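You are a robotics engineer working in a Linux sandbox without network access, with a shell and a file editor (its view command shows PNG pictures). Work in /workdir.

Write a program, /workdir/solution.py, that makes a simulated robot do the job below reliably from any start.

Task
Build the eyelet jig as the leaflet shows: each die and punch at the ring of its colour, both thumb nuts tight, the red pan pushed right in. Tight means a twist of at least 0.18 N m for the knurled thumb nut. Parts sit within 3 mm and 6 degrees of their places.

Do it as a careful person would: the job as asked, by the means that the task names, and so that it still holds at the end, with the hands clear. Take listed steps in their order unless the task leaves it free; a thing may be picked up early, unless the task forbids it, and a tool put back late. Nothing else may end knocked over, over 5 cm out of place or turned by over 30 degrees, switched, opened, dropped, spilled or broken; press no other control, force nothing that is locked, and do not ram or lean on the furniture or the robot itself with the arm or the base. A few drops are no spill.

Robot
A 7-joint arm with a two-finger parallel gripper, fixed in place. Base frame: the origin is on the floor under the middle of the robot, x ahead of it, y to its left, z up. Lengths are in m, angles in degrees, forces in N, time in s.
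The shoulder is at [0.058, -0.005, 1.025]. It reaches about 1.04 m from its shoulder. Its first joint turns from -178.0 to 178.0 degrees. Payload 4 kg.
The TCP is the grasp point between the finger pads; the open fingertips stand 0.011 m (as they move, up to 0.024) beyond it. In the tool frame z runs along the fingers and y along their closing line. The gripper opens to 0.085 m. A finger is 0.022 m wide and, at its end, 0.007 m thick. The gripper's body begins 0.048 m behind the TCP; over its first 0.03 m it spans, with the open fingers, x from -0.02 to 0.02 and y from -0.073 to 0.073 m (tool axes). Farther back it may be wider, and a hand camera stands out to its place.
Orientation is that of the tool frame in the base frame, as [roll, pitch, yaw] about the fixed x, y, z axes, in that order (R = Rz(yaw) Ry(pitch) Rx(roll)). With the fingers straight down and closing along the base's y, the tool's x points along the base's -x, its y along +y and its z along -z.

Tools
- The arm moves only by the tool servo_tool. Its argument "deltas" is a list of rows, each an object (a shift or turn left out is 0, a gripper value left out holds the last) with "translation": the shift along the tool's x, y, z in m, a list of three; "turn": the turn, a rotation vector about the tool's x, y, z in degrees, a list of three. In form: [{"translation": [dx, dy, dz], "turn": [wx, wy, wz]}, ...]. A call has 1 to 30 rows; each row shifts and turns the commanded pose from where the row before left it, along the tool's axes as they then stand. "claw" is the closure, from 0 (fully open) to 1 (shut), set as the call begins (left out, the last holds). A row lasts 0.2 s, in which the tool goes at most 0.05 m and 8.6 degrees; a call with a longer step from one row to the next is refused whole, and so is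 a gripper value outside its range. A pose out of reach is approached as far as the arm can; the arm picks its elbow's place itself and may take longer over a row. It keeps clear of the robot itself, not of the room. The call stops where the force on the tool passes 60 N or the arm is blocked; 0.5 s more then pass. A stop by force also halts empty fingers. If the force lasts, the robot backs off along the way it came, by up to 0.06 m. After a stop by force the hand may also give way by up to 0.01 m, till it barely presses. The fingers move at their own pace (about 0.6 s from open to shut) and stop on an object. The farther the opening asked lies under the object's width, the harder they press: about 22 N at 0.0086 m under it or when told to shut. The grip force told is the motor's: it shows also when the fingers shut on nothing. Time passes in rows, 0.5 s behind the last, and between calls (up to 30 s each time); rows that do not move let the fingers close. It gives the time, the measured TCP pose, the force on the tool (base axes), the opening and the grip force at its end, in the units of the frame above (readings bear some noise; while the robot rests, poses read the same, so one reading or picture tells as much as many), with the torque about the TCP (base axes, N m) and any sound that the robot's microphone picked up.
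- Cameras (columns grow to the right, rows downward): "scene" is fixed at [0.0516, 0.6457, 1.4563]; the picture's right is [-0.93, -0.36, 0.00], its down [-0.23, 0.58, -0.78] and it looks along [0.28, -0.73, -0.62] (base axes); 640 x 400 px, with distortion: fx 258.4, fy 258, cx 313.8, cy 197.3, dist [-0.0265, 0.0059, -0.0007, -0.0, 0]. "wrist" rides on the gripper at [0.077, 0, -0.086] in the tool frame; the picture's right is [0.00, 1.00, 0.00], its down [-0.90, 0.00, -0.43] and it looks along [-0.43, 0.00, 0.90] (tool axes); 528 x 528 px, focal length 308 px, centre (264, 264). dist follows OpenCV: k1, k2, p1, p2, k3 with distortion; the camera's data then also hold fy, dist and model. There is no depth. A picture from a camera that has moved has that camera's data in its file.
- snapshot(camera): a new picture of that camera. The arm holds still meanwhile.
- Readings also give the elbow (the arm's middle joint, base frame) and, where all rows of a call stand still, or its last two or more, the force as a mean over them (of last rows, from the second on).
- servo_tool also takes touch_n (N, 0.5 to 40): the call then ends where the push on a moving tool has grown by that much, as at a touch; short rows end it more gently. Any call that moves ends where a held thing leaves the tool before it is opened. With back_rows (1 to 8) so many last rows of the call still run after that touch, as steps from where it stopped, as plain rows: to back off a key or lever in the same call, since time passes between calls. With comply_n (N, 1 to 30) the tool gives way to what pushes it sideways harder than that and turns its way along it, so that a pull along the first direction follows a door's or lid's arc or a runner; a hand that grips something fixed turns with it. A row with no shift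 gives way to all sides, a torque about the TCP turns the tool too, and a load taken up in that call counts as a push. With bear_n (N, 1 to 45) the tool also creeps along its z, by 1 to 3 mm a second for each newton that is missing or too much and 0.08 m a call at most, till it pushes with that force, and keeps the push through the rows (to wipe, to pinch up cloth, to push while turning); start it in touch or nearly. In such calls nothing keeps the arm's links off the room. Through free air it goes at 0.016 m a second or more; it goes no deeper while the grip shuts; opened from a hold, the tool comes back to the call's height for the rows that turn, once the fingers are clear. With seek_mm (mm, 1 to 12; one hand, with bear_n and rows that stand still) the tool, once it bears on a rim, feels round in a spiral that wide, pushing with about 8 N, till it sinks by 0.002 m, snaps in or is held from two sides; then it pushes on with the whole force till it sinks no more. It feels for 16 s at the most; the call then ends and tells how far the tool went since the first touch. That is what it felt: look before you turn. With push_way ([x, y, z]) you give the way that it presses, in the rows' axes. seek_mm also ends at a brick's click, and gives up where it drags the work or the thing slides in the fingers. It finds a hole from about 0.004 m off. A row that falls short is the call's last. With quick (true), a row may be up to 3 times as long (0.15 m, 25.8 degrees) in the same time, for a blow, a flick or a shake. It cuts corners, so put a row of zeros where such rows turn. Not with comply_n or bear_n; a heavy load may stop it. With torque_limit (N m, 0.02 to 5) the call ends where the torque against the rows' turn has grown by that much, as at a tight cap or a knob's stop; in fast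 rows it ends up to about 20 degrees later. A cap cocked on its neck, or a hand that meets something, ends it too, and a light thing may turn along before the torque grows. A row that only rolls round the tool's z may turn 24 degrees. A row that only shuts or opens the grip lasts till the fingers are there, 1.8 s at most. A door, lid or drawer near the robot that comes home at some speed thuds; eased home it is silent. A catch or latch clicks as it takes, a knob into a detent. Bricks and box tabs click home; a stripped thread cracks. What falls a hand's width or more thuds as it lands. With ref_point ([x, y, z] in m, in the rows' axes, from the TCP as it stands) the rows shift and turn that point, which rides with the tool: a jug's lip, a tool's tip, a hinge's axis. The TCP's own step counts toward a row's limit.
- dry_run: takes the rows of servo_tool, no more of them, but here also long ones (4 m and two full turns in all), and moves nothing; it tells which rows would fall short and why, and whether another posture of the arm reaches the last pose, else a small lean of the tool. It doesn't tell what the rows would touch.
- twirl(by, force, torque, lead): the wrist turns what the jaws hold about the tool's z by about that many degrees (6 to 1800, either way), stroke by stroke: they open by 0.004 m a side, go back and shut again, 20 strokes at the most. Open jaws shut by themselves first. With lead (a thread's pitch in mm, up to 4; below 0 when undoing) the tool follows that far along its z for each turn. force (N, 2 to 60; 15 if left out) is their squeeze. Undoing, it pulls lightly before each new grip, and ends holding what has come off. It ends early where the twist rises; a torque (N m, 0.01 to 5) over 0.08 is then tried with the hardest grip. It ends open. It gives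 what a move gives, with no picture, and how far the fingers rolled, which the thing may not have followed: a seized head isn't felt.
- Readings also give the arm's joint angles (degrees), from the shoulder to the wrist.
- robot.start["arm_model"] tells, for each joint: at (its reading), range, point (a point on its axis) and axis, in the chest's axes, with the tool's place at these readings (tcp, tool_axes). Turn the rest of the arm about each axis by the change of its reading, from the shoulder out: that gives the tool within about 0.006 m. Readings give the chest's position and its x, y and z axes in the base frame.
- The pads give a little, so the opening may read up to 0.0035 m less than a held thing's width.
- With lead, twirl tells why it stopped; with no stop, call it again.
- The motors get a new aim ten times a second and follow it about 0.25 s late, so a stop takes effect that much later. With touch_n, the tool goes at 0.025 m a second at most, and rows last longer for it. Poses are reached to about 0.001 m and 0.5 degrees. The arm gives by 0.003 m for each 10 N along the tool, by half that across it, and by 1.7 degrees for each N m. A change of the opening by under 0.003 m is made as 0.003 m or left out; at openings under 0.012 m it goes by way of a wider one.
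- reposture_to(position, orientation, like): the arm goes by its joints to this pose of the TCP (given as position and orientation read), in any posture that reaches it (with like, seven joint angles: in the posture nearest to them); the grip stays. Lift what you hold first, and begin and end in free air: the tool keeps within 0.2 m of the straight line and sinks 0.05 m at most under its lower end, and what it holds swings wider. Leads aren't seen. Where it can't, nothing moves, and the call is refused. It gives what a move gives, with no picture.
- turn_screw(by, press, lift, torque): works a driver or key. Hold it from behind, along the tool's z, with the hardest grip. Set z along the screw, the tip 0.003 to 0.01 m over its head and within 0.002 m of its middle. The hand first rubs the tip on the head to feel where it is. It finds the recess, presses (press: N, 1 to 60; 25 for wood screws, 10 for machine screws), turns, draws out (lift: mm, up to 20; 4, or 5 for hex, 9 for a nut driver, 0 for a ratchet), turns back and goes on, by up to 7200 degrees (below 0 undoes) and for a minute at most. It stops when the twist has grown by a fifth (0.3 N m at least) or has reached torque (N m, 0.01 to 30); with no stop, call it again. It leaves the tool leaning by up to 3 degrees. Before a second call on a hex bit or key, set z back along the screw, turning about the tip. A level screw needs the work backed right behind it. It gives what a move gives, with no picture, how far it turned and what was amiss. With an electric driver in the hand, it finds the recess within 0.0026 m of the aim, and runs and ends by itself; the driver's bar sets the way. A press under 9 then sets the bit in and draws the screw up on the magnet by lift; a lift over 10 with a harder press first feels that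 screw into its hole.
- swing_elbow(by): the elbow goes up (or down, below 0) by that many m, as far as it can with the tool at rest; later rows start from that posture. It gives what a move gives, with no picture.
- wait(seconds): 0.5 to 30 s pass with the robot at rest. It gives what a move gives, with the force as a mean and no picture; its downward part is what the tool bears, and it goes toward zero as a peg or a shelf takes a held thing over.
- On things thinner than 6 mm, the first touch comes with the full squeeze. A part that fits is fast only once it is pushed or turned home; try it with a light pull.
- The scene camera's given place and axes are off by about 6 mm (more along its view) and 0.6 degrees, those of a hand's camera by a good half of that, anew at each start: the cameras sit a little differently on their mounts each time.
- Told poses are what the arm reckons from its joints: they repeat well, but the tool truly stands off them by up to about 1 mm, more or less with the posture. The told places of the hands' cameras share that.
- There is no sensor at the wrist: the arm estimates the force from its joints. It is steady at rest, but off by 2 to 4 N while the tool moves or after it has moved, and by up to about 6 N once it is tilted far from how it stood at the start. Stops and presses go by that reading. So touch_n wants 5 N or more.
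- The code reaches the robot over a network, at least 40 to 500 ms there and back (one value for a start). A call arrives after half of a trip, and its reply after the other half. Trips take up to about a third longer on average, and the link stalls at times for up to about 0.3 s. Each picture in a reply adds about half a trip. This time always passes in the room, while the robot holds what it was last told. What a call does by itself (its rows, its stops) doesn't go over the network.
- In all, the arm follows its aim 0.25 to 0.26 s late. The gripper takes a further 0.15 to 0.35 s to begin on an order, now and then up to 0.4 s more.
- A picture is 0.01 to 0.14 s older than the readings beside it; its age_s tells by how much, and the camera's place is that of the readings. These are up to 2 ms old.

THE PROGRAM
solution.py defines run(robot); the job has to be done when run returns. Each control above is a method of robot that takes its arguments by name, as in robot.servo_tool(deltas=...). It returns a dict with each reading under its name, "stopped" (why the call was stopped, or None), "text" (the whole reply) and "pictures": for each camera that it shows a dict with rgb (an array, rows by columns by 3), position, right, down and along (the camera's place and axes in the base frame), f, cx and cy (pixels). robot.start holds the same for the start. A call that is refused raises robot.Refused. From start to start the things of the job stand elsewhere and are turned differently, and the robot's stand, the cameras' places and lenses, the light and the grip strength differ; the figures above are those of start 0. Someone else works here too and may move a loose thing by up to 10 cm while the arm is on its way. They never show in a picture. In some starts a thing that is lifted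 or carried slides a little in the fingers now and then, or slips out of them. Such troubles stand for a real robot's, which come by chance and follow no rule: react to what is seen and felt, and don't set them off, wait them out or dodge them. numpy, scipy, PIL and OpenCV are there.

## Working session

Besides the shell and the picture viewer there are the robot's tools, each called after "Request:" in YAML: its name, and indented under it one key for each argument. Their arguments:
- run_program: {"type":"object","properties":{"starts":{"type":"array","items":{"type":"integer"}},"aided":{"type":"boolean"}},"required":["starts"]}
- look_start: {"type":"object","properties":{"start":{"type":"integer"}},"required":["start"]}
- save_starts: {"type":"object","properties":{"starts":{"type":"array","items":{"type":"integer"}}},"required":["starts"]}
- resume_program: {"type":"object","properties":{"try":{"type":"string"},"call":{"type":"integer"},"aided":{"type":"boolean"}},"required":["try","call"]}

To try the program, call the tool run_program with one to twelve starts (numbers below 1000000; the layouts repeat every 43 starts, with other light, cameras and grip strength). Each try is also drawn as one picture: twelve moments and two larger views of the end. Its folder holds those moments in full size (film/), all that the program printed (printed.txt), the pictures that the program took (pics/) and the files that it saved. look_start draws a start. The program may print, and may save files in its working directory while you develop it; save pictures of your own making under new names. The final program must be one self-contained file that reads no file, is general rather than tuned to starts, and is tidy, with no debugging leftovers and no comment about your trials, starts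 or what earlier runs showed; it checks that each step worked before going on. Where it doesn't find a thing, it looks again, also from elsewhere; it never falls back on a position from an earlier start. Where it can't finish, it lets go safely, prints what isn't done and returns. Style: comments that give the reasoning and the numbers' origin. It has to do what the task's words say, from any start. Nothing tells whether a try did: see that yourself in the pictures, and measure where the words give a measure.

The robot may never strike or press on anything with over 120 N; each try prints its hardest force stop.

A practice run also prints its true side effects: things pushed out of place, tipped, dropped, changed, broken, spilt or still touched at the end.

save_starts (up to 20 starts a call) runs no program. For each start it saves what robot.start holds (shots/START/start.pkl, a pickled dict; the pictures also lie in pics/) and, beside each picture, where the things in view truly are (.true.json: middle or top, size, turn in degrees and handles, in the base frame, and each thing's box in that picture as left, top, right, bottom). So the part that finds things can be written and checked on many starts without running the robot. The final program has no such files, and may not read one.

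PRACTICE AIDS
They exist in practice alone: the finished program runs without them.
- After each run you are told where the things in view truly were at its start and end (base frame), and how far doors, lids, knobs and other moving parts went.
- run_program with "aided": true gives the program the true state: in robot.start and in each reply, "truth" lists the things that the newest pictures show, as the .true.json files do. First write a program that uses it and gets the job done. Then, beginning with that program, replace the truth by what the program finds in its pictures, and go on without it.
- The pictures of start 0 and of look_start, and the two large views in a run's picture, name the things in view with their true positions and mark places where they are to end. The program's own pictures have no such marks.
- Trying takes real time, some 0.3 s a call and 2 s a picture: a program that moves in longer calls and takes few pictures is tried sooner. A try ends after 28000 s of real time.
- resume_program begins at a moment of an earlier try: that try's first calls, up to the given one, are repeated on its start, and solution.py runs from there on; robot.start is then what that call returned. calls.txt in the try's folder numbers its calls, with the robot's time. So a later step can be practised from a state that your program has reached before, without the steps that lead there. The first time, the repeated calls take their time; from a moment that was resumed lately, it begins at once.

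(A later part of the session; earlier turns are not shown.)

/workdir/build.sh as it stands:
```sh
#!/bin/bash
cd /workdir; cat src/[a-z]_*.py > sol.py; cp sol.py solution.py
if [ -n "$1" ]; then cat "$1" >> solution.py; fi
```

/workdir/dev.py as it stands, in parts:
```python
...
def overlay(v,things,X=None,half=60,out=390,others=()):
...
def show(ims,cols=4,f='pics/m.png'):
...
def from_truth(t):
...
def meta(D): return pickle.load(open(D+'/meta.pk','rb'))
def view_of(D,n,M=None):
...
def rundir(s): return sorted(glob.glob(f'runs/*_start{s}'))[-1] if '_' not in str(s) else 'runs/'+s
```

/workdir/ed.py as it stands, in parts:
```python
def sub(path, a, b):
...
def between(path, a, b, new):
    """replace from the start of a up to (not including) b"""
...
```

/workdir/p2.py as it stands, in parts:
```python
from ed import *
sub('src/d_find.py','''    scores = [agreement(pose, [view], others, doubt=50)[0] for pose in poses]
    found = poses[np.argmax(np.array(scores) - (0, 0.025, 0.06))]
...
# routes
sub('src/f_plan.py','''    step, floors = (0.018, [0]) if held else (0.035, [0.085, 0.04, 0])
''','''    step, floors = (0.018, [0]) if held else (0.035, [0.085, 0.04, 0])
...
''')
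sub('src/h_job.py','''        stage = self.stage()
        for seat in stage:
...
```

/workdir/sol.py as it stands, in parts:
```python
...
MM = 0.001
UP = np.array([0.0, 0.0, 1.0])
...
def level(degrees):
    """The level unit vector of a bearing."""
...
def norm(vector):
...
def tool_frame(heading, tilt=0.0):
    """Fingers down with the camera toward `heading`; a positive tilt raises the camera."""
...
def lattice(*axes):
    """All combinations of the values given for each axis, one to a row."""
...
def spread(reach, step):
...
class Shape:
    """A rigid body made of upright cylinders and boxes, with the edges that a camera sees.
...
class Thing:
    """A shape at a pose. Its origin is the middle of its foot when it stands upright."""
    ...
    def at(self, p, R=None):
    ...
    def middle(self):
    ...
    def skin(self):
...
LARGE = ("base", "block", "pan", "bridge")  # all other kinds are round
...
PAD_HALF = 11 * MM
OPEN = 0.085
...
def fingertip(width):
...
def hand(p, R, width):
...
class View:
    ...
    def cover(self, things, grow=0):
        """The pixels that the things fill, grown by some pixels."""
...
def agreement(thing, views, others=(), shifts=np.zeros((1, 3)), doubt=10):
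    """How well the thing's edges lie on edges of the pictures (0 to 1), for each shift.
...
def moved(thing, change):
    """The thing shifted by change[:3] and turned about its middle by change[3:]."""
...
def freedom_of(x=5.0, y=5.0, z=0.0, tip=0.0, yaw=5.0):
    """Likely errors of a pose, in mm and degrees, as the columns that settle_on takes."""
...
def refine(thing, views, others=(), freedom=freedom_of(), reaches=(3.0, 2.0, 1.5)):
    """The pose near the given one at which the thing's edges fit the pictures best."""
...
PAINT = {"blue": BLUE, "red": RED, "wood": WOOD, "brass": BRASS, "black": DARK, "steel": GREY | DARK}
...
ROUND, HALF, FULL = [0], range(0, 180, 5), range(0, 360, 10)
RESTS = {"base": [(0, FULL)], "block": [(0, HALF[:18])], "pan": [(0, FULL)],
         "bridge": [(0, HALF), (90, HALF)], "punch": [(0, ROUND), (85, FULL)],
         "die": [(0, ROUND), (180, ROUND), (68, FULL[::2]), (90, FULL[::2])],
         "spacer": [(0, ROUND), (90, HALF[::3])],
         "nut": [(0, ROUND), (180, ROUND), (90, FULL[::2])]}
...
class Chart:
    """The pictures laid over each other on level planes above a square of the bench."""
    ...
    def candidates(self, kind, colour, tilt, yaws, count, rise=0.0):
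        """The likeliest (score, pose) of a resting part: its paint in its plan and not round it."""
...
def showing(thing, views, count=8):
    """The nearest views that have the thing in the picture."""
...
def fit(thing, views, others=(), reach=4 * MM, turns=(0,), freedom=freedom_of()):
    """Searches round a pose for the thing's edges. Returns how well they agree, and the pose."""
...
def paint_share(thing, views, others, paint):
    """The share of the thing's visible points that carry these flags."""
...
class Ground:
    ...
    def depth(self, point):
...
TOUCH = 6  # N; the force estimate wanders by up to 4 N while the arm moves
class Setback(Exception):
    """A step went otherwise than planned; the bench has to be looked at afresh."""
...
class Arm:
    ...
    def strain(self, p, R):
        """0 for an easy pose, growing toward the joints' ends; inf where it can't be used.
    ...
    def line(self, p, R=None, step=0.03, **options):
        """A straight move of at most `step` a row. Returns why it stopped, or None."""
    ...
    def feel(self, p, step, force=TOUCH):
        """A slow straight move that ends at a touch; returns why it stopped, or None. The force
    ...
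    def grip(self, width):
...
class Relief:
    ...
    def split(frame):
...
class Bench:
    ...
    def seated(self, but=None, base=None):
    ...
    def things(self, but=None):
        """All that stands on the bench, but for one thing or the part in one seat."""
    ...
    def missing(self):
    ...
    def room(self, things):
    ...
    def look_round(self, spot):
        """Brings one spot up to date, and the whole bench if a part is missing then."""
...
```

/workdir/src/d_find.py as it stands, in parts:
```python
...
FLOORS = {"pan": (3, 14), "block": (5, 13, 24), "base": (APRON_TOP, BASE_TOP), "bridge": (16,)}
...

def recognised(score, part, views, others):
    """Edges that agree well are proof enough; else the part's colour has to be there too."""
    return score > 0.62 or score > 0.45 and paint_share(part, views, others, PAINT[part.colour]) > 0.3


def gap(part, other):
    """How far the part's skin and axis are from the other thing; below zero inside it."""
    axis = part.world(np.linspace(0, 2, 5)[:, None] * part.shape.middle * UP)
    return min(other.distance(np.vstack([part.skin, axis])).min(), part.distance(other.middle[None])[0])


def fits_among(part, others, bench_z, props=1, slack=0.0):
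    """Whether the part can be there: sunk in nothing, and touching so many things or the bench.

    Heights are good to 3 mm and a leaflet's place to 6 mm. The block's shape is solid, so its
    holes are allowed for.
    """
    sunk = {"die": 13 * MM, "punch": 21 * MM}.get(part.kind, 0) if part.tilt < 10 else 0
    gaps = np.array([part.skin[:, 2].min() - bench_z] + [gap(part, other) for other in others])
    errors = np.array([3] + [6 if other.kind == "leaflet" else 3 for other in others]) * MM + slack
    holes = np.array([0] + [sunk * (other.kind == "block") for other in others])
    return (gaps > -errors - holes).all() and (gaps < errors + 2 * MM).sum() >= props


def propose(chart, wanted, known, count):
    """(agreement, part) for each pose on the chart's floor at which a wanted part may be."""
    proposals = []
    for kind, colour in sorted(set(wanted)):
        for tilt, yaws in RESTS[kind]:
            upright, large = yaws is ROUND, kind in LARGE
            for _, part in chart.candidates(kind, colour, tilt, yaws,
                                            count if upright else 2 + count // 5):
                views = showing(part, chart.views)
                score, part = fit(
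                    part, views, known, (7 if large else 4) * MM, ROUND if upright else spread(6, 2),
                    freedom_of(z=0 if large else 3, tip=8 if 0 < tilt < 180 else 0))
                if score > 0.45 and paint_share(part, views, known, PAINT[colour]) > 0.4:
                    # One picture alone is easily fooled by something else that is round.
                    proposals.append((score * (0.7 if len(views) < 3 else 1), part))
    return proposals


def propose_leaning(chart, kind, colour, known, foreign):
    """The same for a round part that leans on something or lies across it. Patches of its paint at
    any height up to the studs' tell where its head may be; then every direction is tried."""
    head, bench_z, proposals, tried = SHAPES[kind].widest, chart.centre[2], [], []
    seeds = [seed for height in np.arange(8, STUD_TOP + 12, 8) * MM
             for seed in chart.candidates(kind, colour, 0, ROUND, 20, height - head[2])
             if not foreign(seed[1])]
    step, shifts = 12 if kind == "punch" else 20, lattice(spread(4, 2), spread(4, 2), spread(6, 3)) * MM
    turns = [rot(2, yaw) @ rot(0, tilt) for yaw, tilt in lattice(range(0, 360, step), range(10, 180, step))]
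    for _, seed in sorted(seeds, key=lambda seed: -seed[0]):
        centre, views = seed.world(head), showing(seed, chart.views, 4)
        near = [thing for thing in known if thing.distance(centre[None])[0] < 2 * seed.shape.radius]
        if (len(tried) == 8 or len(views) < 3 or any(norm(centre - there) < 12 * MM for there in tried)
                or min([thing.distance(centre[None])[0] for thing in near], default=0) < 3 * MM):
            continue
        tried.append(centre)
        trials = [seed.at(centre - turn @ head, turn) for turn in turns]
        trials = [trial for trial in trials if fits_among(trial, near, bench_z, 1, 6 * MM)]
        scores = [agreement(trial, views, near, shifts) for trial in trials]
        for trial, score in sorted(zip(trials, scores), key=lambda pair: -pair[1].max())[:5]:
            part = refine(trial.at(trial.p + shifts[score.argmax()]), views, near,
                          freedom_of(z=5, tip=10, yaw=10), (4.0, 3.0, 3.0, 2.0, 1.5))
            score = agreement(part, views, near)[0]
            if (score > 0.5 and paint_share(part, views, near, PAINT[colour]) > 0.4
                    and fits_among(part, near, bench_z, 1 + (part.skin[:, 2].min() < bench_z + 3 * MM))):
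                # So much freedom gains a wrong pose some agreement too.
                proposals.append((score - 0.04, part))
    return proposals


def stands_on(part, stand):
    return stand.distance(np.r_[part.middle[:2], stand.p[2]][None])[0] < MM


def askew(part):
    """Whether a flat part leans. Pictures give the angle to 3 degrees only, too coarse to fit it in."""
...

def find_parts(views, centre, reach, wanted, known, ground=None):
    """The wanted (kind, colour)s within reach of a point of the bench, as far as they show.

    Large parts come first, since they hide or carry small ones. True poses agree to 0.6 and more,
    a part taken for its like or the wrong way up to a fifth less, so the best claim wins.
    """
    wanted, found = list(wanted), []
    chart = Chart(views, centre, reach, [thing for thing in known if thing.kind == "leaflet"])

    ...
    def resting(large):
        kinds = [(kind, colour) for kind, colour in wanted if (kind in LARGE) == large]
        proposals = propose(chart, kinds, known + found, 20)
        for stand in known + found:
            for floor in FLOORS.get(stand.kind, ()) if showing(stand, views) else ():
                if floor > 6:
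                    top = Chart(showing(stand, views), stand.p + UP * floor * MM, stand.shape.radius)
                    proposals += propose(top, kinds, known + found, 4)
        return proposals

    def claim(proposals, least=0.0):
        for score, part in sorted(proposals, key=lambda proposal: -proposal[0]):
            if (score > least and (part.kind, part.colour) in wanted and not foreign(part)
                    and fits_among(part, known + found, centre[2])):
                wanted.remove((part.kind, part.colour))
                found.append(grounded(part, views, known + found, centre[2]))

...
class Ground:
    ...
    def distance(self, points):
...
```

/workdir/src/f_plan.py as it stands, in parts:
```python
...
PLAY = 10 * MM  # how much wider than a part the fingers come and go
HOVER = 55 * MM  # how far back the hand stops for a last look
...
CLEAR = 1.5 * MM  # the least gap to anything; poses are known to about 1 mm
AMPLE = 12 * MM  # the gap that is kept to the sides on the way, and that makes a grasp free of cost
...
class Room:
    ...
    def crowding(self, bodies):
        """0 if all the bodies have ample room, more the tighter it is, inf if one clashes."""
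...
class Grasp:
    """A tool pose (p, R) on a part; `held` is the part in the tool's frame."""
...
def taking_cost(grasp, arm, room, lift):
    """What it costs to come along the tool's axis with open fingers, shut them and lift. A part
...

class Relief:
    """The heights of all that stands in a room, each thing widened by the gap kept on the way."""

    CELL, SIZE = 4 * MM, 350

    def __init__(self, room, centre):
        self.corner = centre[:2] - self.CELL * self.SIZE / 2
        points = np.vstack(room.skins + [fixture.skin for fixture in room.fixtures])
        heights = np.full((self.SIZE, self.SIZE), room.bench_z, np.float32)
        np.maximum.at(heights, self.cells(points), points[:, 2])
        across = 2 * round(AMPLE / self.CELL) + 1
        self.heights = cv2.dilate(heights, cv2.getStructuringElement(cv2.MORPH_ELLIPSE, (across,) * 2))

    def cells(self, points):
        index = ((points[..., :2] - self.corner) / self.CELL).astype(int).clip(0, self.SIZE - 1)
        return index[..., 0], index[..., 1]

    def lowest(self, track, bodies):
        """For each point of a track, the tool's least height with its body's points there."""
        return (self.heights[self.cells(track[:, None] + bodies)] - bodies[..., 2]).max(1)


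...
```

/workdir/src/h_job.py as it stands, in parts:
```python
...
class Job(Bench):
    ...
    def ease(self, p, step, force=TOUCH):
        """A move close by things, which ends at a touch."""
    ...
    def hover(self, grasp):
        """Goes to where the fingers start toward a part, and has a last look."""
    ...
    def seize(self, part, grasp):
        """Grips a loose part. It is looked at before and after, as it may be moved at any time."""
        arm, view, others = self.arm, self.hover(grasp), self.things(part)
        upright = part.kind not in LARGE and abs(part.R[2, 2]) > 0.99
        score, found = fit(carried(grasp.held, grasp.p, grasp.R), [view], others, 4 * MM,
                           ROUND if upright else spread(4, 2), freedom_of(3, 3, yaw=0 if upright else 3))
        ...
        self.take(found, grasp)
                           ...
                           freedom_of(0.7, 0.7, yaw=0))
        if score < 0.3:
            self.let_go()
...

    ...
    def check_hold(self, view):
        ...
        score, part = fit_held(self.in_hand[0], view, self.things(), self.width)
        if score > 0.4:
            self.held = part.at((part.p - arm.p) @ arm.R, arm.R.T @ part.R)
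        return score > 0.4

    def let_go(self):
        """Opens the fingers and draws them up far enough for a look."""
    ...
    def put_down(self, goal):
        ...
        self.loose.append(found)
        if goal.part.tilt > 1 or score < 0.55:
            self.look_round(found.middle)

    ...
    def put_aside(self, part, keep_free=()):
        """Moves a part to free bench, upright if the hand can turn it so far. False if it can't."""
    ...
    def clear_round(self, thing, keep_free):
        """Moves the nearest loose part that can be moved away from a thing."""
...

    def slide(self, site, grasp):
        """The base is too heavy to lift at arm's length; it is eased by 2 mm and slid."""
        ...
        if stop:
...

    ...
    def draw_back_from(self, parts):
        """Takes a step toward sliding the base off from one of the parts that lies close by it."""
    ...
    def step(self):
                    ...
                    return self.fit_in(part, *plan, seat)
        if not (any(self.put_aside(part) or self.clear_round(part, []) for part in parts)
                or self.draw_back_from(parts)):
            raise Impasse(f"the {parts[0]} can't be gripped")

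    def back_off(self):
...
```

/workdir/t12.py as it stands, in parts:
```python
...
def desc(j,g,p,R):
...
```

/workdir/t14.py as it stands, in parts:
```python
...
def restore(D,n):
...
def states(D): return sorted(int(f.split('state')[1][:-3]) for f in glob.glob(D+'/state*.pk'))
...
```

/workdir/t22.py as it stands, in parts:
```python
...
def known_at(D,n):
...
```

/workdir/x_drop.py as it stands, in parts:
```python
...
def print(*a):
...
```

```bash
cd /workdir; export OMP_NUM_THREADS=1; python3 - <<'E'
from t22 import *
D=rundir('166'); M=meta(D); V=[view_of(D,n,M) for n in range(61,75)]; j=known_at(D,61)
T=[t for v in V for t in v.truth if 'thumb' in t['name'] and t['centre'][1]<0]; print(T[0],T[-1])
p=from_truth(T[-1]); vs=showing(p,V[4:]); print(len(vs),j.ground.depth(p.middle),j.base.p)
for yaw in range(0,360,30):
    q=moved(p,np.r_[0,0,0,0,0,np.radians(yaw)]); s,f=fit(q,vs,[],4*MM,spread(14,2),freedom_of(z=3,tip=8)); print(yaw,round(s,2),round(f.tilt),round(paint_share(f,vs,[],PAINT['steel']),2),end=' | ')
ch=Chart(V[4:],j.base.p,.43,j.walls[1:])
for t,y in RESTS['nut']: print(t,[(round(float(s),2),np.round(c.middle[:2]*1000).tolist()) for s,c in ch.candidates('nut','steel',t,y,20 if y is ROUND else 6)][:20])
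f=Thing('nut',[.744,.193,.795],colour='steel')
show([overlay(v,[],p.middle,40,300) for v in vs[:5]]+[overlay(v,[],f.middle,50,300) for v in showing(f,V[4:])[:3]],4)
E
```

```text
{'name': 'knurled thumb nut', 'centre': [0.552, -0.167, 0.752], 'size': [0.026, 0.025, 0.014], 'yaw': 44.0, 'tilt': 90, 'foot_top_z': [0.735, 0.77]} {'name': 'knurled thumb nut', 'centre': [0.552, -0.167, 0.752], 'size': [0.026, 0.025, 0.014], 'yaw': 44.0, 'tilt': 90, 'foot_top_z': [0.735, 0.77]}
5 -0.09490562279547601 [0.57 0.05 0.74]
0 0.46 92 0.72 | 30 0.42 90 0.73 | 60 0.17 94 0.49 | 90 0.16 93 0.53 | 120 0.16 93 0.74 | 150 0.29 86 0.72 | 180 0.47 87 0.73 | 210 0.31 86 0.73 | 240 0.14 89 0.46 | 270 0.15 88 0.47 | 300 0.21 90 0.67 | 330 0.46 92 0.72 | 0 [(0.52, [448.0, -339.0]), (0.5, [556.0, -171.0]), (0.48, [500.0, -335.0]), (0.45, [554.0, -337.0]), (0.45, [564.0, -381.0]), (0.42, [606.0, -333.0]), (0.41, [450.0, -293.0]), (0.41, [218.0, 351.0]), (0.37, [902.0, 155.0]), (0.33, [920.0, -227.0]), (0.33, [884.0, 163.0]), (0.33, [930.0, 191.0]), (0.32, [842.0, 267.0]), (0.32, [328.0, 445.0]), (0.32, [272.0, 23.0]), (0.32, [772.0, -251.0]), (0.31, [848.0, 309.0]), (0.31, [560.0, -293.0]), (0.3, [388.0, 427.0]), (0.3, [348.0, -293.0])]
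180 [(0.5, [450.0, -343.0]), (0.41, [556.0, -171.0]), (0.41, [212.0, 353.0]), (0.4, [502.0, -341.0]), (0.39, [566.0, -381.0]), (0.38, [556.0, -341.0]), (0.35, [910.0, 153.0]), (0.34, [608.0, -335.0]), (0.34, [890.0, 161.0]), (0.34, [928.0, -225.0]), (0.34, [326.0, 449.0]), (0.33, [450.0, -297.0]), (0.33, [938.0, 191.0]), (0.33, [846.0, 271.0]), (0.32, [388.0, 427.0]), (0.32, [850.0, 309.0]), (0.32, [844.0, 283.0]), (0.32, [270.0, 23.0]), (0.31, [774.0, -251.0]), (0.31, [346.0, -297.0])]
90 [(0.58, [448.0, -335.0]), (0.56, [552.0, -169.0]), (0.56, [554.0, -333.0]), (0.56, [500.0, -333.0]), (0.48, [606.0, -333.0]), (0.45, [904.0, 155.0])]
```

View /workdir/pics/m.png

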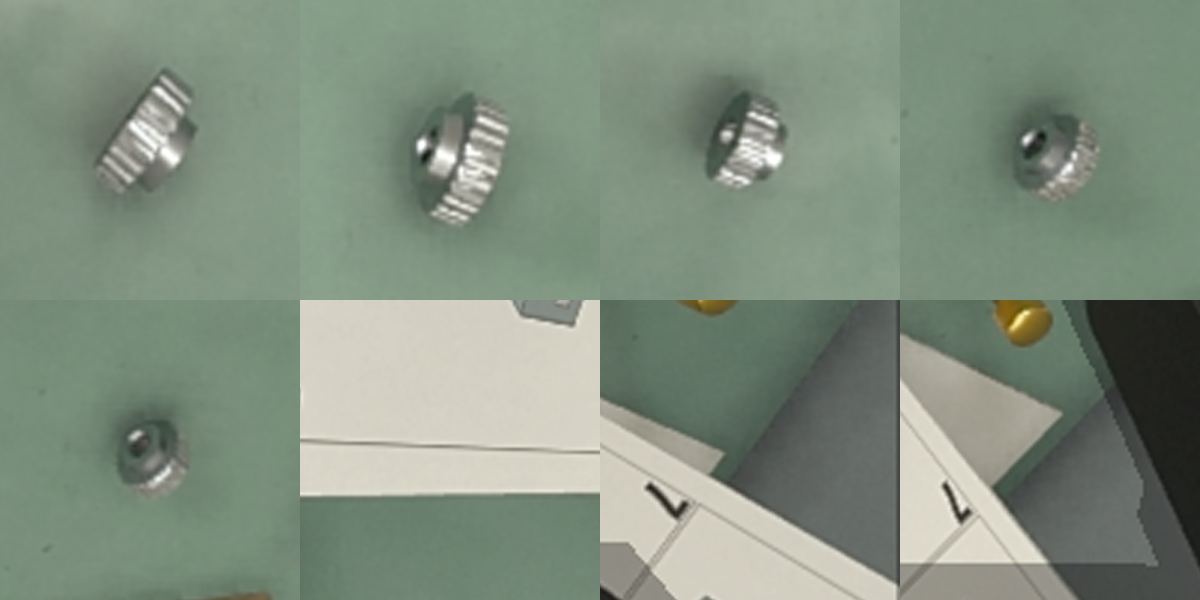

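```bash
cd /workdir; export OMP_NUM_THREADS=1; python3 - <<'E'
from t22 import *
D=rundir('166'); M=meta(D); V=[view_of(D,n,M) for n in range(61,75)]; j=known_at(D,61)
T=[t for v in V for t in v.truth if 'thumb' in t['name'] and t['centre'][1]<0]
p=from_truth(T[-1]); vs=showing(p,V[4:]); ims=[]
for yaw in (0,180):
    q=moved(p,np.r_[0,0,0,0,0,np.radians(yaw)]); s,f=fit(q,vs,[],4*MM,spread(14,2),freedom_of(z=3,tip=8)); print(f.middle*1000,f.yaw,[round(agreement(f,[v])[0],2) for v in vs])
    ims+=[overlay(v,[f],p.middle,28,330) for v in vs[:4]]
show(ims,4)
E
```

```text
[ 551.74 -168.38  751.61] 43.10302982183086 [np.float64(0.47), np.float64(0.49), np.float64(0.44), np.float64(0.37), np.float64(0.4)]
[ 555.04 -171.82  751.28] -136.4393925978501 [np.float64(0.49), np.float64(0.42), np.float64(0.44), np.float64(0.39), np.float64(0.45)]
```

View /workdir/pics/m.png

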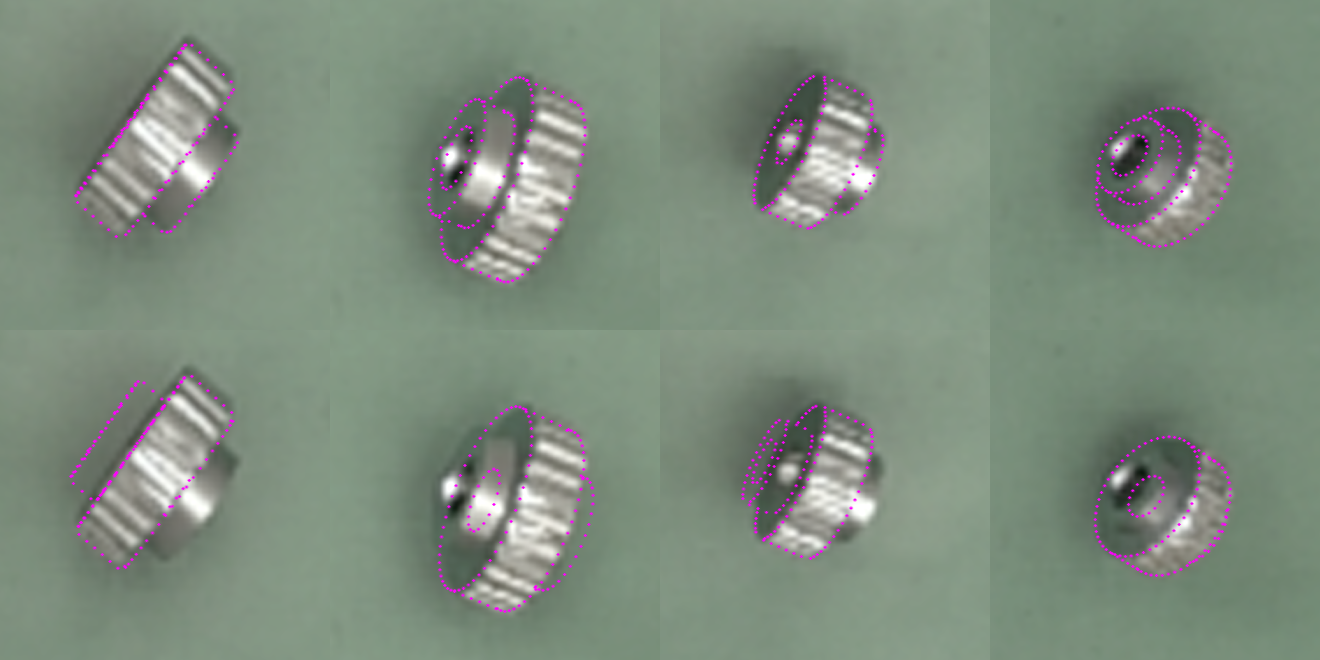

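```bash
cd /workdir; export OMP_NUM_THREADS=1; cat > t24.py <<'E'
from t22 import *
import sol
def knurled(n):
    sections=[(8, 0, 5), (12.7, 5, 14)]; rims=[(r,z) for r,z0,z1 in sections for z in (z0,z1)]+[(4.3,0),(4.3,14)]
    L=[((12.7*np.cos(a),12.7*np.sin(a),6),(12.7*np.cos(a),12.7*np.sin(a),13)) for a in np.arange(n)*2*np.pi/n]
    return Shape(cylinders=[(0,0,*s) for s in sections],rings=[(0,0,*r) for r in rims],lines=L,step=1.5)
K=knurled(24)
def fill(t,views):
    a=b=0
    for v in views:
        c=v.cover([t]); o=v.cover([t],8)&~v.cover([t],1); P=(v.flags&PAINT[t.colour]>0); a+=(P&c).sum()-(P&o).sum(); b+=c.sum()
    return a/b
rows=[]
for s in ('166','169','164','148','144','160','163','167'):
    D=rundir(s); M=meta(D); L=[x for x in M if x['fn']=='look']; seen={}
    for x in L:
        for t in x['truth'] or []:
            if 'thumb' in t['name'] and t['centre'][2]<.79: seen.setdefault((tuple(np.round(t['centre'],2)),round(t['tilt']/20)),[]).append((x['n'],t))
    for k,l in seen.items():
        l=[(n,t) for n,t in l if n>(16 if l[0][1]['tilt']<10 else 0)][-10:]
        if len(l)<3: continue
        p=from_truth(l[-1][1]); V=showing(p,[view_of(D,n,M) for n,_ in l],4)
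        if len(V)<3: continue
        out=f"{s} {k[0][0]:.2f},{k[0][1]:.2f} t{p.tilt:3.0f} d{norm(V[0].eye-p.middle):.2f}"
        for flip in (0,1):
            q=moved(p,np.r_[0,0,0,p.R[:,0]*np.pi*flip]); lying=10<p.tilt<170
            if flip and not lying: q=q.at(q.p+UP*0)
            sc,f=fit(q,V,[],5*MM,spread(180,10) if 10<p.tilt<80 else spread(6,2) if lying else ROUND,freedom_of(z=3,tip=8*lying)); g=Thing('nut',f.p,f.R,'steel',K)
            out+=f" | a{sc:.2f} k{agreement(g,V)[0]:.2f} f{fill(f,V):.2f}"
        print(out,flush=True)
E
python3 t24.py
```

```text
166 0.61,-0.11 t  0 d0.13 | a0.64 k0.48 f0.76 | a0.33 k0.27 f0.69
166 0.60,-0.22 t  0 d0.13 | a0.70 k0.51 f0.68 | a0.34 k0.27 f0.60
166 0.53,-0.16 t  1 d0.10 | a0.68 k0.58 f0.89 | a0.37 k0.35 f0.84
169 0.53,0.02 t  0 d0.12 | a0.74 k0.49 f0.62 | a0.42 k0.30 f0.56
169 0.67,-0.05 t  1 d0.12 | a0.75 k0.54 f0.80 | a0.38 k0.32 f0.64
169 0.65,0.19 t 90 d0.15 | a0.29 k0.32 f0.35 | a0.28 k0.31 f0.42
169 0.64,0.19 t 90 d0.30 | a0.42 k0.40 f0.55 | a0.45 k0.41 f0.75
164 0.79,-0.07 t  1 d0.13 | a0.80 k0.73 f0.87 | a0.47 k0.45 f0.84
164 0.73,-0.20 t  1 d0.13 | a0.73 k0.49 f0.66 | a0.39 k0.32 f0.56
164 0.67,-0.01 t180 d0.30 | a0.73 k0.58 f0.90 | a0.69 k0.51 f0.89
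148 0.50,0.08 t  0 d0.13 | a0.65 k0.54 f0.75 | a0.33 k0.28 f0.62
148 0.64,0.08 t  0 d0.13 | a0.64 k0.49 f0.76 | a0.36 k0.32 f0.76
148 0.55,0.25 t180 d0.25 | a0.61 k0.51 f0.50 | a0.62 k0.48 f0.50
144 0.53,0.06 t  1 d0.13 | a0.67 k0.55 f0.66 | a0.36 k0.31 f0.62
144 0.52,0.01 t  1 d0.13 | a0.79 k0.65 f0.82 | a0.39 k0.36 f0.74
144 0.66,0.25 t 46 d0.13 | a0.58 k0.48 f0.48 | a0.31 k0.28 f0.47
144 0.67,0.25 t 45 d0.28 | a0.66 k0.50 f0.10 | a0.46 k0.38 f0.10
160 0.59,-0.04 t  1 d0.13 | a0.73 k0.54 f0.80 | a0.38 k0.33 f0.62
163 0.61,-0.19 t  1 d0.13 | a0.77 k0.58 f0.70 | a0.40 k0.33 f0.67
163 0.52,-0.25 t  1 d0.13 | a0.79 k0.63 f0.66 | a0.47 k0.41 f0.65
163 0.57,-0.17 t  1 d0.13 | a0.79 k0.69 f0.80 | a0.45 k0.41 f0.74
163 0.47,-0.13 t  1 d0.13 | a0.76 k0.58 f0.76 | a0.39 k0.35 f0.72
163 0.46,0.00 t180 d0.14 | a0.66 k0.55 f0.83 | a0.61 k0.49 f0.82
163 0.48,0.04 t180 d0.14 | a0.70 k0.64 f0.84 | a0.73 k0.66 f0.85
163 0.44,0.19 t  0 d0.13 | a0.71 k0.55 f0.76 | a0.37 k0.32 f0.70
163 0.45,0.05 t  1 d0.13 | a0.77 k0.58 f0.81 | a0.46 k0.39 f0.80
167 0.62,0.04 t  0 d0.15 | a0.55 k0.38 f0.67 | a0.30 k0.23 f0.61
167 0.51,-0.01 t  1 d0.10 | a0.82 k0.70 f0.90 | a0.45 k0.41 f0.89
167 0.52,0.05 t  0 d0.18 | a0.82 k0.68 f0.86 | a0.47 k0.42 f0.81
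```

```bash
cd /workdir; export OMP_NUM_THREADS=1; python3 - <<'E'
from ed import *
between('d_find.py','def recognised(','def gap(','''def sharpness(part):
    """How much of the usual agreement to expect. The faces of a nut on its rim mirror the bench."""
    return 0.7 if part.kind == "nut" and abs(part.R[2, 2]) < 0.5 else 1.0


def recognised(score, part, views, others):
    """Edges that agree well are proof enough; else the part's colour has to be there too."""
    return score > 0.62 or (score > 0.45 * sharpness(part)
                            and paint_share(part, views, others, PAINT[part.colour]) > 0.3)


''')
between('d_find.py','def fits_among(','def propose_leaning','''def fits_among(part, others, bench_z, props=1, slack=0.0):
    """Whether the part can be there: sunk in nothing, and touching so many things or the bench.

    Heights are good to 3 mm and a leaflet's place to 6 mm; it is too steep to be the only prop.
    The block's shape is solid, so its holes are allowed for.
    """
    sunk = {"die": 13 * MM, "punch": 21 * MM}.get(part.kind, 0) if part.tilt < 10 else 0
    kinds = np.array(["bench"] + [other.kind for other in others])
    gaps = np.array([part.skin[:, 2].min() - bench_z] + [gap(part, other) for other in others])
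    errors = np.where(kinds == "leaflet", 6, 3) * MM + slack
    touched = kinds[gaps < errors + 2 * MM]
    return ((gaps > -errors - sunk * (kinds == "block")).all() and len(touched) >= props
            and (touched != "leaflet").any())


def stands_on(part, stand):
    return stand.distance(np.r_[part.middle[:2], stand.p[2]][None])[0] < MM


def grounded(part, views, others, bench_z):
    """The part set on the floor under it, and whether there is one: pictures give its height to
    2 mm only. A flat part may also lie with one end on something."""
    if part.kind in ("pan", "bridge"):
        leaning = refine(part, views, others, freedom_of(z=3, tip=5), (4.0, 3.0, 2.0, 1.5))
        if (agreement(leaning, views, others)[0] > agreement(part, views, others)[0] + 0.08
                or any(gap(part, other) < -MM for other in others)):
            return leaning, True
    floors = [floor * MM for stand in others if stands_on(part, stand)
              for floor in FLOORS.get(stand.kind, ())]
    error = min((part.skin[:, 2].min() - bench_z - floor for floor in floors or [0]), key=abs)
    if abs(error) > 2.5 * MM:
        return part, False
    return refine(part.at(part.p - UP * error), views, others, reaches=(2.0, 1.5)), True


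def askew(part):
    """Whether the part has to be laid flat before its pose is sure enough to fit it in. Pictures
    give a flat part's lean to 3 degrees only, and don't tell the ends of a nut on its rim."""
    return part.kind in LARGE and abs((part.tilt + 45) % 90 - 45) > 0.5 or sharpness(part) < 1


def propose(chart, wanted, known, count, bench_z):
    """(agreement, part) for each pose on the chart's floor at which a wanted part may be."""
    proposals = []
    for kind, colour in sorted(set(wanted)):
        for tilt, yaws in RESTS[kind]:
            upright, large = yaws is ROUND, kind in LARGE
            for blot, part in chart.candidates(kind, colour, tilt, yaws,
                                               count if upright else 2 + count // 3):
                views = showing(part, chart.views)
                score, part = fit(
                    part, views, known, (7 if large else 4) * MM, ROUND if upright else spread(6, 2),
                    freedom_of(z=0 if large else 3, tip=8 if 0 < tilt < 180 else 0))
                least = 0.45 * (sharpness(part) if blot > 0.45 else 1)
                if score > least and paint_share(part, views, known, PAINT[colour]) > 0.4:
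                    # A nut on its head looks like an upright one but for its height, and one
                    # picture alone is easily fooled by something else that is round.
                    part, level_floor = grounded(part, views, known, bench_z)
                    score = agreement(part, views, known)[0] - 0.1 * (not level_floor)
                    proposals.append((score * (0.7 if len(views) < 3 else 1), part))
    return proposals


''')
between('d_find.py','''def stands_on(part, stand):
    return stand.distance(np.r_[part.middle[:2], stand.p[2]][None])[0] < MM


def askew''','def find_parts','')
sub('d_find.py','''        tried.append(centre)
        trials = [seed.at(centre - turn @ head, turn) for turn in turns]
        trials = [trial for trial in trials if fits_among(trial, near, bench_z, 1, 6 * MM)]
''','''        trials = [seed.at(centre - turn @ head, turn) for turn in turns]
        trials = [trial for trial in trials if fits_among(trial, near, bench_z, 1, 6 * MM)]
        tried += [centre] * bool(trials)
''')
sub('d_find.py','propose(chart, kinds, known + found, 20)','propose(chart, kinds, known + found, 20, centre[2])')
sub('d_find.py','propose(top, kinds, known + found, 4)','propose(top, kinds, known + found, 4, centre[2])')
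sub('d_find.py','found.append(grounded(part, views, known + found, centre[2]))','found.append(part)')
sub('h_job.py','        if score < 0.3:','        if score < 0.3 * sharpness(found):')
sub('h_job.py','''        if score > 0.4:
            self.held = part.at((part.p - arm.p) @ arm.R, arm.R.T @ part.R)
        return score > 0.4
''','''        seen = score > 0.4 * min(sharpness(part), sharpness(self.origin.part))
        if seen:
            self.held = part.at((part.p - arm.p) @ arm.R, arm.R.T @ part.R)
        return seen
''')
sub('h_job.py','        if goal.part.tilt > 1 or score < 0.55:','        if max(goal.part.tilt, self.origin.part.tilt) > 2 or score < 0.55:')
sub('h_job.py','''        if not (any(self.put_aside(part) or self.clear_round(part, []) for part in parts)
                or self.draw_back_from(parts)):
''','''        if not (any(self.put_aside(part) or self.clear_round(part, []) for part in parts)
                or any(self.draw_out(part) for part in parts) or self.draw_back_from(parts)):
            self.spot = parts[0].middle
''')
sub('h_job.py','''    def slide(self, site, grasp):''','''    def draw_out(self, part):
        """Pinches a part in a nook across any line that is open, which turns it, and draws it
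        toward the open. False if there is no such line."""
        arm, others = self.arm, self.things(part)
        plan = plan_drawing(part, arm, self.room(others), part.skin[:, 2].min())
        if plan:
            grasp, way = plan
            self.hover(grasp)
            self.ease(grasp.p, 4 * MM, TOUCH + 2)
            self.width = arm.grip(0)
            stop = arm.feel(grasp.p + way, 4 * MM, 2 * TOUCH)
            self.let_go()
            if stop:
                raise Setback(stop)
            self.look_round(part.middle + way)
        return bool(plan)

    def slide(self, site, grasp):''')
sub('f_plan.py','''class Relief:''','''def plan_drawing(part, arm, room, floor):
    """A rough grasp on a fallen part and a level shift that gives the part more room, or None."""
    def freedom(shift):
        return min(room.gaps(part.at(part.p + shift))[1:].min(initial=AMPLE), 3 * AMPLE)

    if part.kind in LARGE or part.tilt < 10 and part.kind == "punch":
        return None
    now, options = freedom(UP * 2 * MM), []
    ways = [level(way) * 0.035 + UP * 2 * MM for way in range(0, 360, 15)]
    ways = [way for way in ways if freedom(way / 3) > min(now, CLEAR) - MM and freedom(way) > now + 8 * MM]
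    ways.sort(key=freedom, reverse=True)
    for heading, tilt, aside in lattice(range(0, 360, 10), (0, 20, 40), (0, -5, 5, -9, 9)):
        R = tool_frame(heading, tilt)
        across = (part.skin - part.middle) @ R[:, 1]
        p = part.middle + R @ (aside * MM, (across.min() + across.max()) / 2, -fingertip(0))
        # The fingertips go below the part's middle, as far as the floor lets them.
        p = p + UP * (max(floor + 2.5 * MM + abs(R[2, 0]) * PAD_HALF, part.middle[2] - 6 * MM) - part.middle[2])
        options.append(Grasp(part, p, R, np.ptp(across), tilt / 8 + abs(aside) / 3))
    options = [(grasp.cost + taking_cost(grasp, arm, room, 0), grasp) for grasp in options
               if ways and grasp.width + PLAY < OPEN]
    for cost, grasp in sorted(options, key=lambda option: option[0]):
        for way in ways if cost < np.inf else ():
            if arm.strain(grasp.p + way + UP * HOVER, grasp.R) < np.inf and room.crowding(
                    hand(grasp.p + way * share, grasp.R, grasp.width + PLAY) for share in (0.5, 1)) < np.inf:
                return grasp, way
    return None


class Relief:''')
E
./build.sh; python3 t22.py 166/65/74/nut/steel 169/106/109/nut/steel 144/92/95/nut/steel 143/33/36/pan/red; python3 - <<'E'
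from t14 import *
for s,i,k in (('165',-1,'black die'),('152',-1,'black die'),('148',-1,'nut'),('024_start124',-1,'punch')):
    D=rundir(s); j=restore(D,states(D)[i])
    for part in j.loose:
        if k in str(part) and part.tilt>10:
            t=time.time(); P=plan_drawing(part,j.arm,j.room(j.things(part)),part.skin[:,2].min()); print(s,part,P and (desc(j,P[0],P[0].p,P[0].R),P[0].width,P[0].cost,P[1]*1000),round(time.time()-t))
E
```

```text
166/65/74/nut/steel [([0.572, 0.116, 0.829], 0), ([0.552, -0.167, 0.752], 90)]
    8s
169/106/109/nut/steel [([0.682, 0.102, 0.829], 0), ([0.644, 0.193, 0.752], 90)]
    nut [683. 103. 830.] tilt 5 a0.54
    8s
144/92/95/nut/steel [([0.666, 0.251, 0.751], 45), ([0.524, 0.006, 0.747], 0)]
    nut [668. 250. 750.] tilt 48 a0.60
    8s
143/33/36/pan/red [([0.534, 0.051, 0.751], 5)]
    pan [535.  51. 749.] tilt 2 a0.83
    2s
165 black die ('h151 t0 r0.56 s0.2', np.float64(0.02552958301130151), np.float64(1.6666666666666667), array([-33.81,   9.06,   2.  ])) 1
152 black die ('h-63 t40 r0.79 s0.2', np.float64(0.021832124086671977), np.float64(8.0), array([ -9.06, -33.81,   2.  ])) 0
148 nut None 0
024_start124 black punch None 1
```

```bash
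cd /workdir; export OMP_NUM_THREADS=1; python3 - <<'E'
from ed import *
sub('d_find.py','''                score, part = fit(
                    part, views, known, (7 if large else 4) * MM, ROUND if upright else spread(6, 2),
                    freedom_of(z=0 if large else 3, tip=8 if 0 < tilt < 180 else 0))
''','''                score, part = fit(part, views, known, (7 if large else 4) * MM, turns,
                                  freedom_of(z=0 if large else 3, tip=8 if 0 < tilt < 180 else 0))
''')
sub('d_find.py','''            upright, large = yaws is ROUND, kind in LARGE
''','''            upright, large = yaws is ROUND, kind in LARGE
            # A short part's plan tells its bearing only roughly, and hardly which end is which.
            turns = (ROUND if upright else spread(6, 2) if large or kind == "punch"
                     else np.r_[spread(30, 10), spread(30, 10) + 180])
''')
E
./build.sh; python3 t22.py 166/65/74/nut/steel; cat > t25.py <<'E'
# regression: every logged look_round / survey, all kinds wanted; misses and phantoms against the truth
from t22 import *
def sets(D):
    out=[];cur=[]
    for l in open(D+'/log.txt'):
        w=l.split()
        if len(w)<2: continue
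        if w[1] in('look_round','survey'): cur=[]
        elif w[1]=='look': cur.append(int(w[2]))
        elif w[1]=='take_stock' and cur: out.append(list(cur))
    return out
for s in sys.argv[1:]:
    D=rundir(s); M=meta(D); last=None
    for ns in sets(D):
        if len(ns)<3: continue
        V=[view_of(D,n,M) for n in ns]; j=known_at(D,ns[0]); T={}
        for v in V:
            for t in v.truth or []:
                if t['name'] in KINDS: T[(t['name'],tuple(np.round(t['centre'],2)))]=t
        key=sorted(T)
        if key==last: continue
        last=key; TT=[from_truth(t) for t in T.values()]
        B=[t for t in TT if t.kind=='base']
        if B: j.base=j.base.at(np.r_[B[0].p[:2],j.base.p[2]],B[0].R) if norm((B[0].p-j.base.p)[:2])>.004 else j.base
        for st in j.seats: st.short=0.0 if any(t.kind==st.kind and norm(t.middle-st.part(j.base).middle)<.009 for t in TT) or st.done else None
        loose=[t for t in TT if t.kind!='base' and not any(t.kind==x.kind and norm(t.middle-x.middle)<.009 for x in j.seated())]
        local=len(V)<5; c=np.mean([v.tool_p+v.tool_R[:,2]*.2 for v in V],0) if local else j.base.p.copy(); c[2]=j.base.p[2]; reach=.17 if local else .43
        blocks=[t for t in j.loose if t.kind=='block']; j.loose=[]; wanted=j.missing(); t0=time.time()
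        F=find_parts(V,c,reach,wanted,j.things()+blocks+j.walls[1:],j.ground); msg=[]
        for f in F:
            m=[t for t in loose if (t.kind,t.colour)==(f.kind,f.colour) and norm(t.middle-f.middle)<.008]
            tl=lambda t: min(t.tilt,180-t.tilt) if t.kind in('spacer','bridge') else t.tilt
            if not m or abs(tl(m[0])-tl(f))>12: msg.append(f"{'WRONG t%.0f'%m[0].tilt if m else 'PHANTOM'} {f} {np.round(f.middle*1000)} t{f.tilt:.0f} a{agreement(f,showing(f,V),j.things()+blocks)[0]:.2f} n{len(showing(f,V))}")
        for t in loose:
            if t.kind!='block' and norm((t.middle-c)[:2])<reach-.09 and len(showing(t,V))>2 and not any(t.kind==f.kind and norm(t.middle-f.middle)<.008 for f in F): msg.append(f"MISS {t} {np.round(t.middle*1000)} t{t.tilt:.0f}")
        print(s,ns[0],len(ns),len(F),f'{time.time()-t0:.0f}s',*msg,flush=True)
E
(python3 t25.py 160 161 162 163 164 > /tmp/a.txt 2>&1 &) ; (python3 t25.py 165 166 167 168 169 > /tmp/b.txt 2>&1 &); sleep 500; cat /tmp/a.txt /tmp/b.txt
```

```text
166/65/74/nut/steel [([0.572, 0.116, 0.829], 0), ([0.552, -0.167, 0.752], 90)]
    nut [ 552. -168.  752.] tilt 92 a0.44
    9s
160 18 4 4 46s PHANTOM nut [506. 359. 748.] t43 a0.65 n3
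160 24 4 6 48s PHANTOM nut [508. 357. 747.] t37 a0.57 n3 PHANTOM nut [567. 132. 780.] t0 a0.48 n3
160 31 4 4 46s
160 48 4 4 45s
160 65 4 4 30s PHANTOM nut [639. 301. 752.] t89 a0.41 n3 PHANTOM black punch [621. 308. 786.] t0 a0.46 n3
160 71 4 3 38s PHANTOM bridge [437. 421. 755.] t95 a0.52 n4 PHANTOM nut [554. 252. 777.] t95 a0.32 n4
160 79 4 3 33s PHANTOM bridge [481. 422. 755.] t90 a0.50 n4 PHANTOM nut [256. 244. 752.] t90 a0.49 n1
160 85 4 3 50s PHANTOM spacer [339. 388. 750.] t84 a0.53 n1
160 108 4 3 15s WRONG t0 nut [558.   9. 751.] t180 a0.48 n4
160 172 4 2 2s
160 178 4 1 30s
161 18 4 5 21s
161 31 4 7 24s PHANTOM spacer [571. -52. 750.] t94 a0.49 n3 PHANTOM nut [782. 235. 753.] t86 a0.39 n3
161 37 4 7 35s
161 75 4 2 2s
165 21 4 4 35s
165 35 4 3 32s
165 49 4 4 34s
166 31 4 5 29s
166 49 4 2 22s
166 61 4 1 30s
166 65 10 3 12s
166 79 4 2 7s
167 30 4 6 28s PHANTOM bridge [531. 473. 755.] t88 a0.50 n4 PHANTOM black punch [603. 208. 806.] t48 a0.64 n2 PHANTOM nut [692. 243. 757.] t90 a0.57 n1
167 42 4 2 16s PHANTOM nut [614. 198. 783.] t0 a0.41 n1
167 50 4 2 26s PHANTOM bridge [395. 286. 755.] t93 a0.53 n4
167 60 4 6 16s PHANTOM nut [618.  45. 760.] t3 a0.54 n3
167 77 4 2 14s
167 95 4 2 2s
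167 102 4 2 22s
168 30 4 3 39s
168 36 4 5 34s PHANTOM spacer [715.  87. 783.] t89 a0.46 n3
168 48 4 7 28s PHANTOM bridge [612. 370. 756.] t98 a0.51 n4 PHANTOM brass punch [698. 143. 811.] t56 a0.74 n2 PHANTOM black punch [769. 233. 784.] t0 a0.51 n3 PHANTOM spacer [711.  89. 786.] t88 a0.46 n1 PHANTOM nut [780. 226. 769.] t91 a0.36 n3
168 70 4 3 24s
168 92 4 2 1s
169 27 4 4 26s
```

```bash
cd /workdir; ps aux | grep -E "t25|python" | head; ls; wc -l src/*.py; cat /tmp/a.txt | head -80
```

```text
agent     9206  0.0  0.0   4320  2664 ?        S    21:36   0:00 grep -E t25|python
bak
build.sh
dev.py
dl.sh
ed.py
exp1.py
kin0.py
lg.sh
lib0.py
ll.sh
mont.py
mount1.npy
o1.txt
o2.txt
p1.py
p2.py
pics
runs
shots
sol.py
sol_old.py
solution.py
src
start0
t1.py
t10.py
t11.py
t12.py
t13.py
t14.py
t15.py
t16.py
t17.py
t18.py
t19.py
t2.py
t20.py
t21.py
t22.py
t23.py
t24.py
t25.py
t3.py
t4.py
t5.py
t6.py
t7.py
t8.py
t9.py
tab.py
tri.py
vw.py
x1.py
x2.py
x_data.py
x_debug.py
x_drop.py
   209 src/a_base.py
    77 src/b_kit.py
   214 src/c_view.py
   396 src/d_find.py
   181 src/e_arm.py
   470 src/f_plan.py
   299 src/g_bench.py
   496 src/h_job.py
  2342 total
160 18 4 4 46s PHANTOM nut [506. 359. 748.] t43 a0.65 n3
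160 24 4 6 48s PHANTOM nut [508. 357. 747.] t37 a0.57 n3 PHANTOM nut [567. 132. 780.] t0 a0.48 n3
160 31 4 4 46s
160 48 4 4 45s
160 65 4 4 30s PHANTOM nut [639. 301. 752.] t89 a0.41 n3 PHANTOM black punch [621. 308. 786.] t0 a0.46 n3
160 71 4 3 38s PHANTOM bridge [437. 421. 755.] t95 a0.52 n4 PHANTOM nut [554. 252. 777.] t95 a0.32 n4
160 79 4 3 33s PHANTOM bridge [481. 422. 755.] t90 a0.50 n4 PHANTOM nut [256. 244. 752.] t90 a0.49 n1
160 85 4 3 50s PHANTOM spacer [339. 388. 750.] t84 a0.53 n1
160 108 4 3 15s WRONG t0 nut [558.   9. 751.] t180 a0.48 n4
160 172 4 2 2s
160 178 4 1 30s
161 18 4 5 21s
161 31 4 7 24s PHANTOM spacer [571. -52. 750.] t94 a0.49 n3 PHANTOM nut [782. 235. 753.] t86 a0.39 n3
161 37 4 7 35s
161 75 4 2 2s
162 30 4 4 23s PHANTOM nut [753. 183. 753.] t88 a0.35 n4
162 37 4 4 32s PHANTOM bridge [525.  38. 748.] t0 a0.51 n3 PHANTOM nut [738. 185. 758.] t89 a0.40 n3
```

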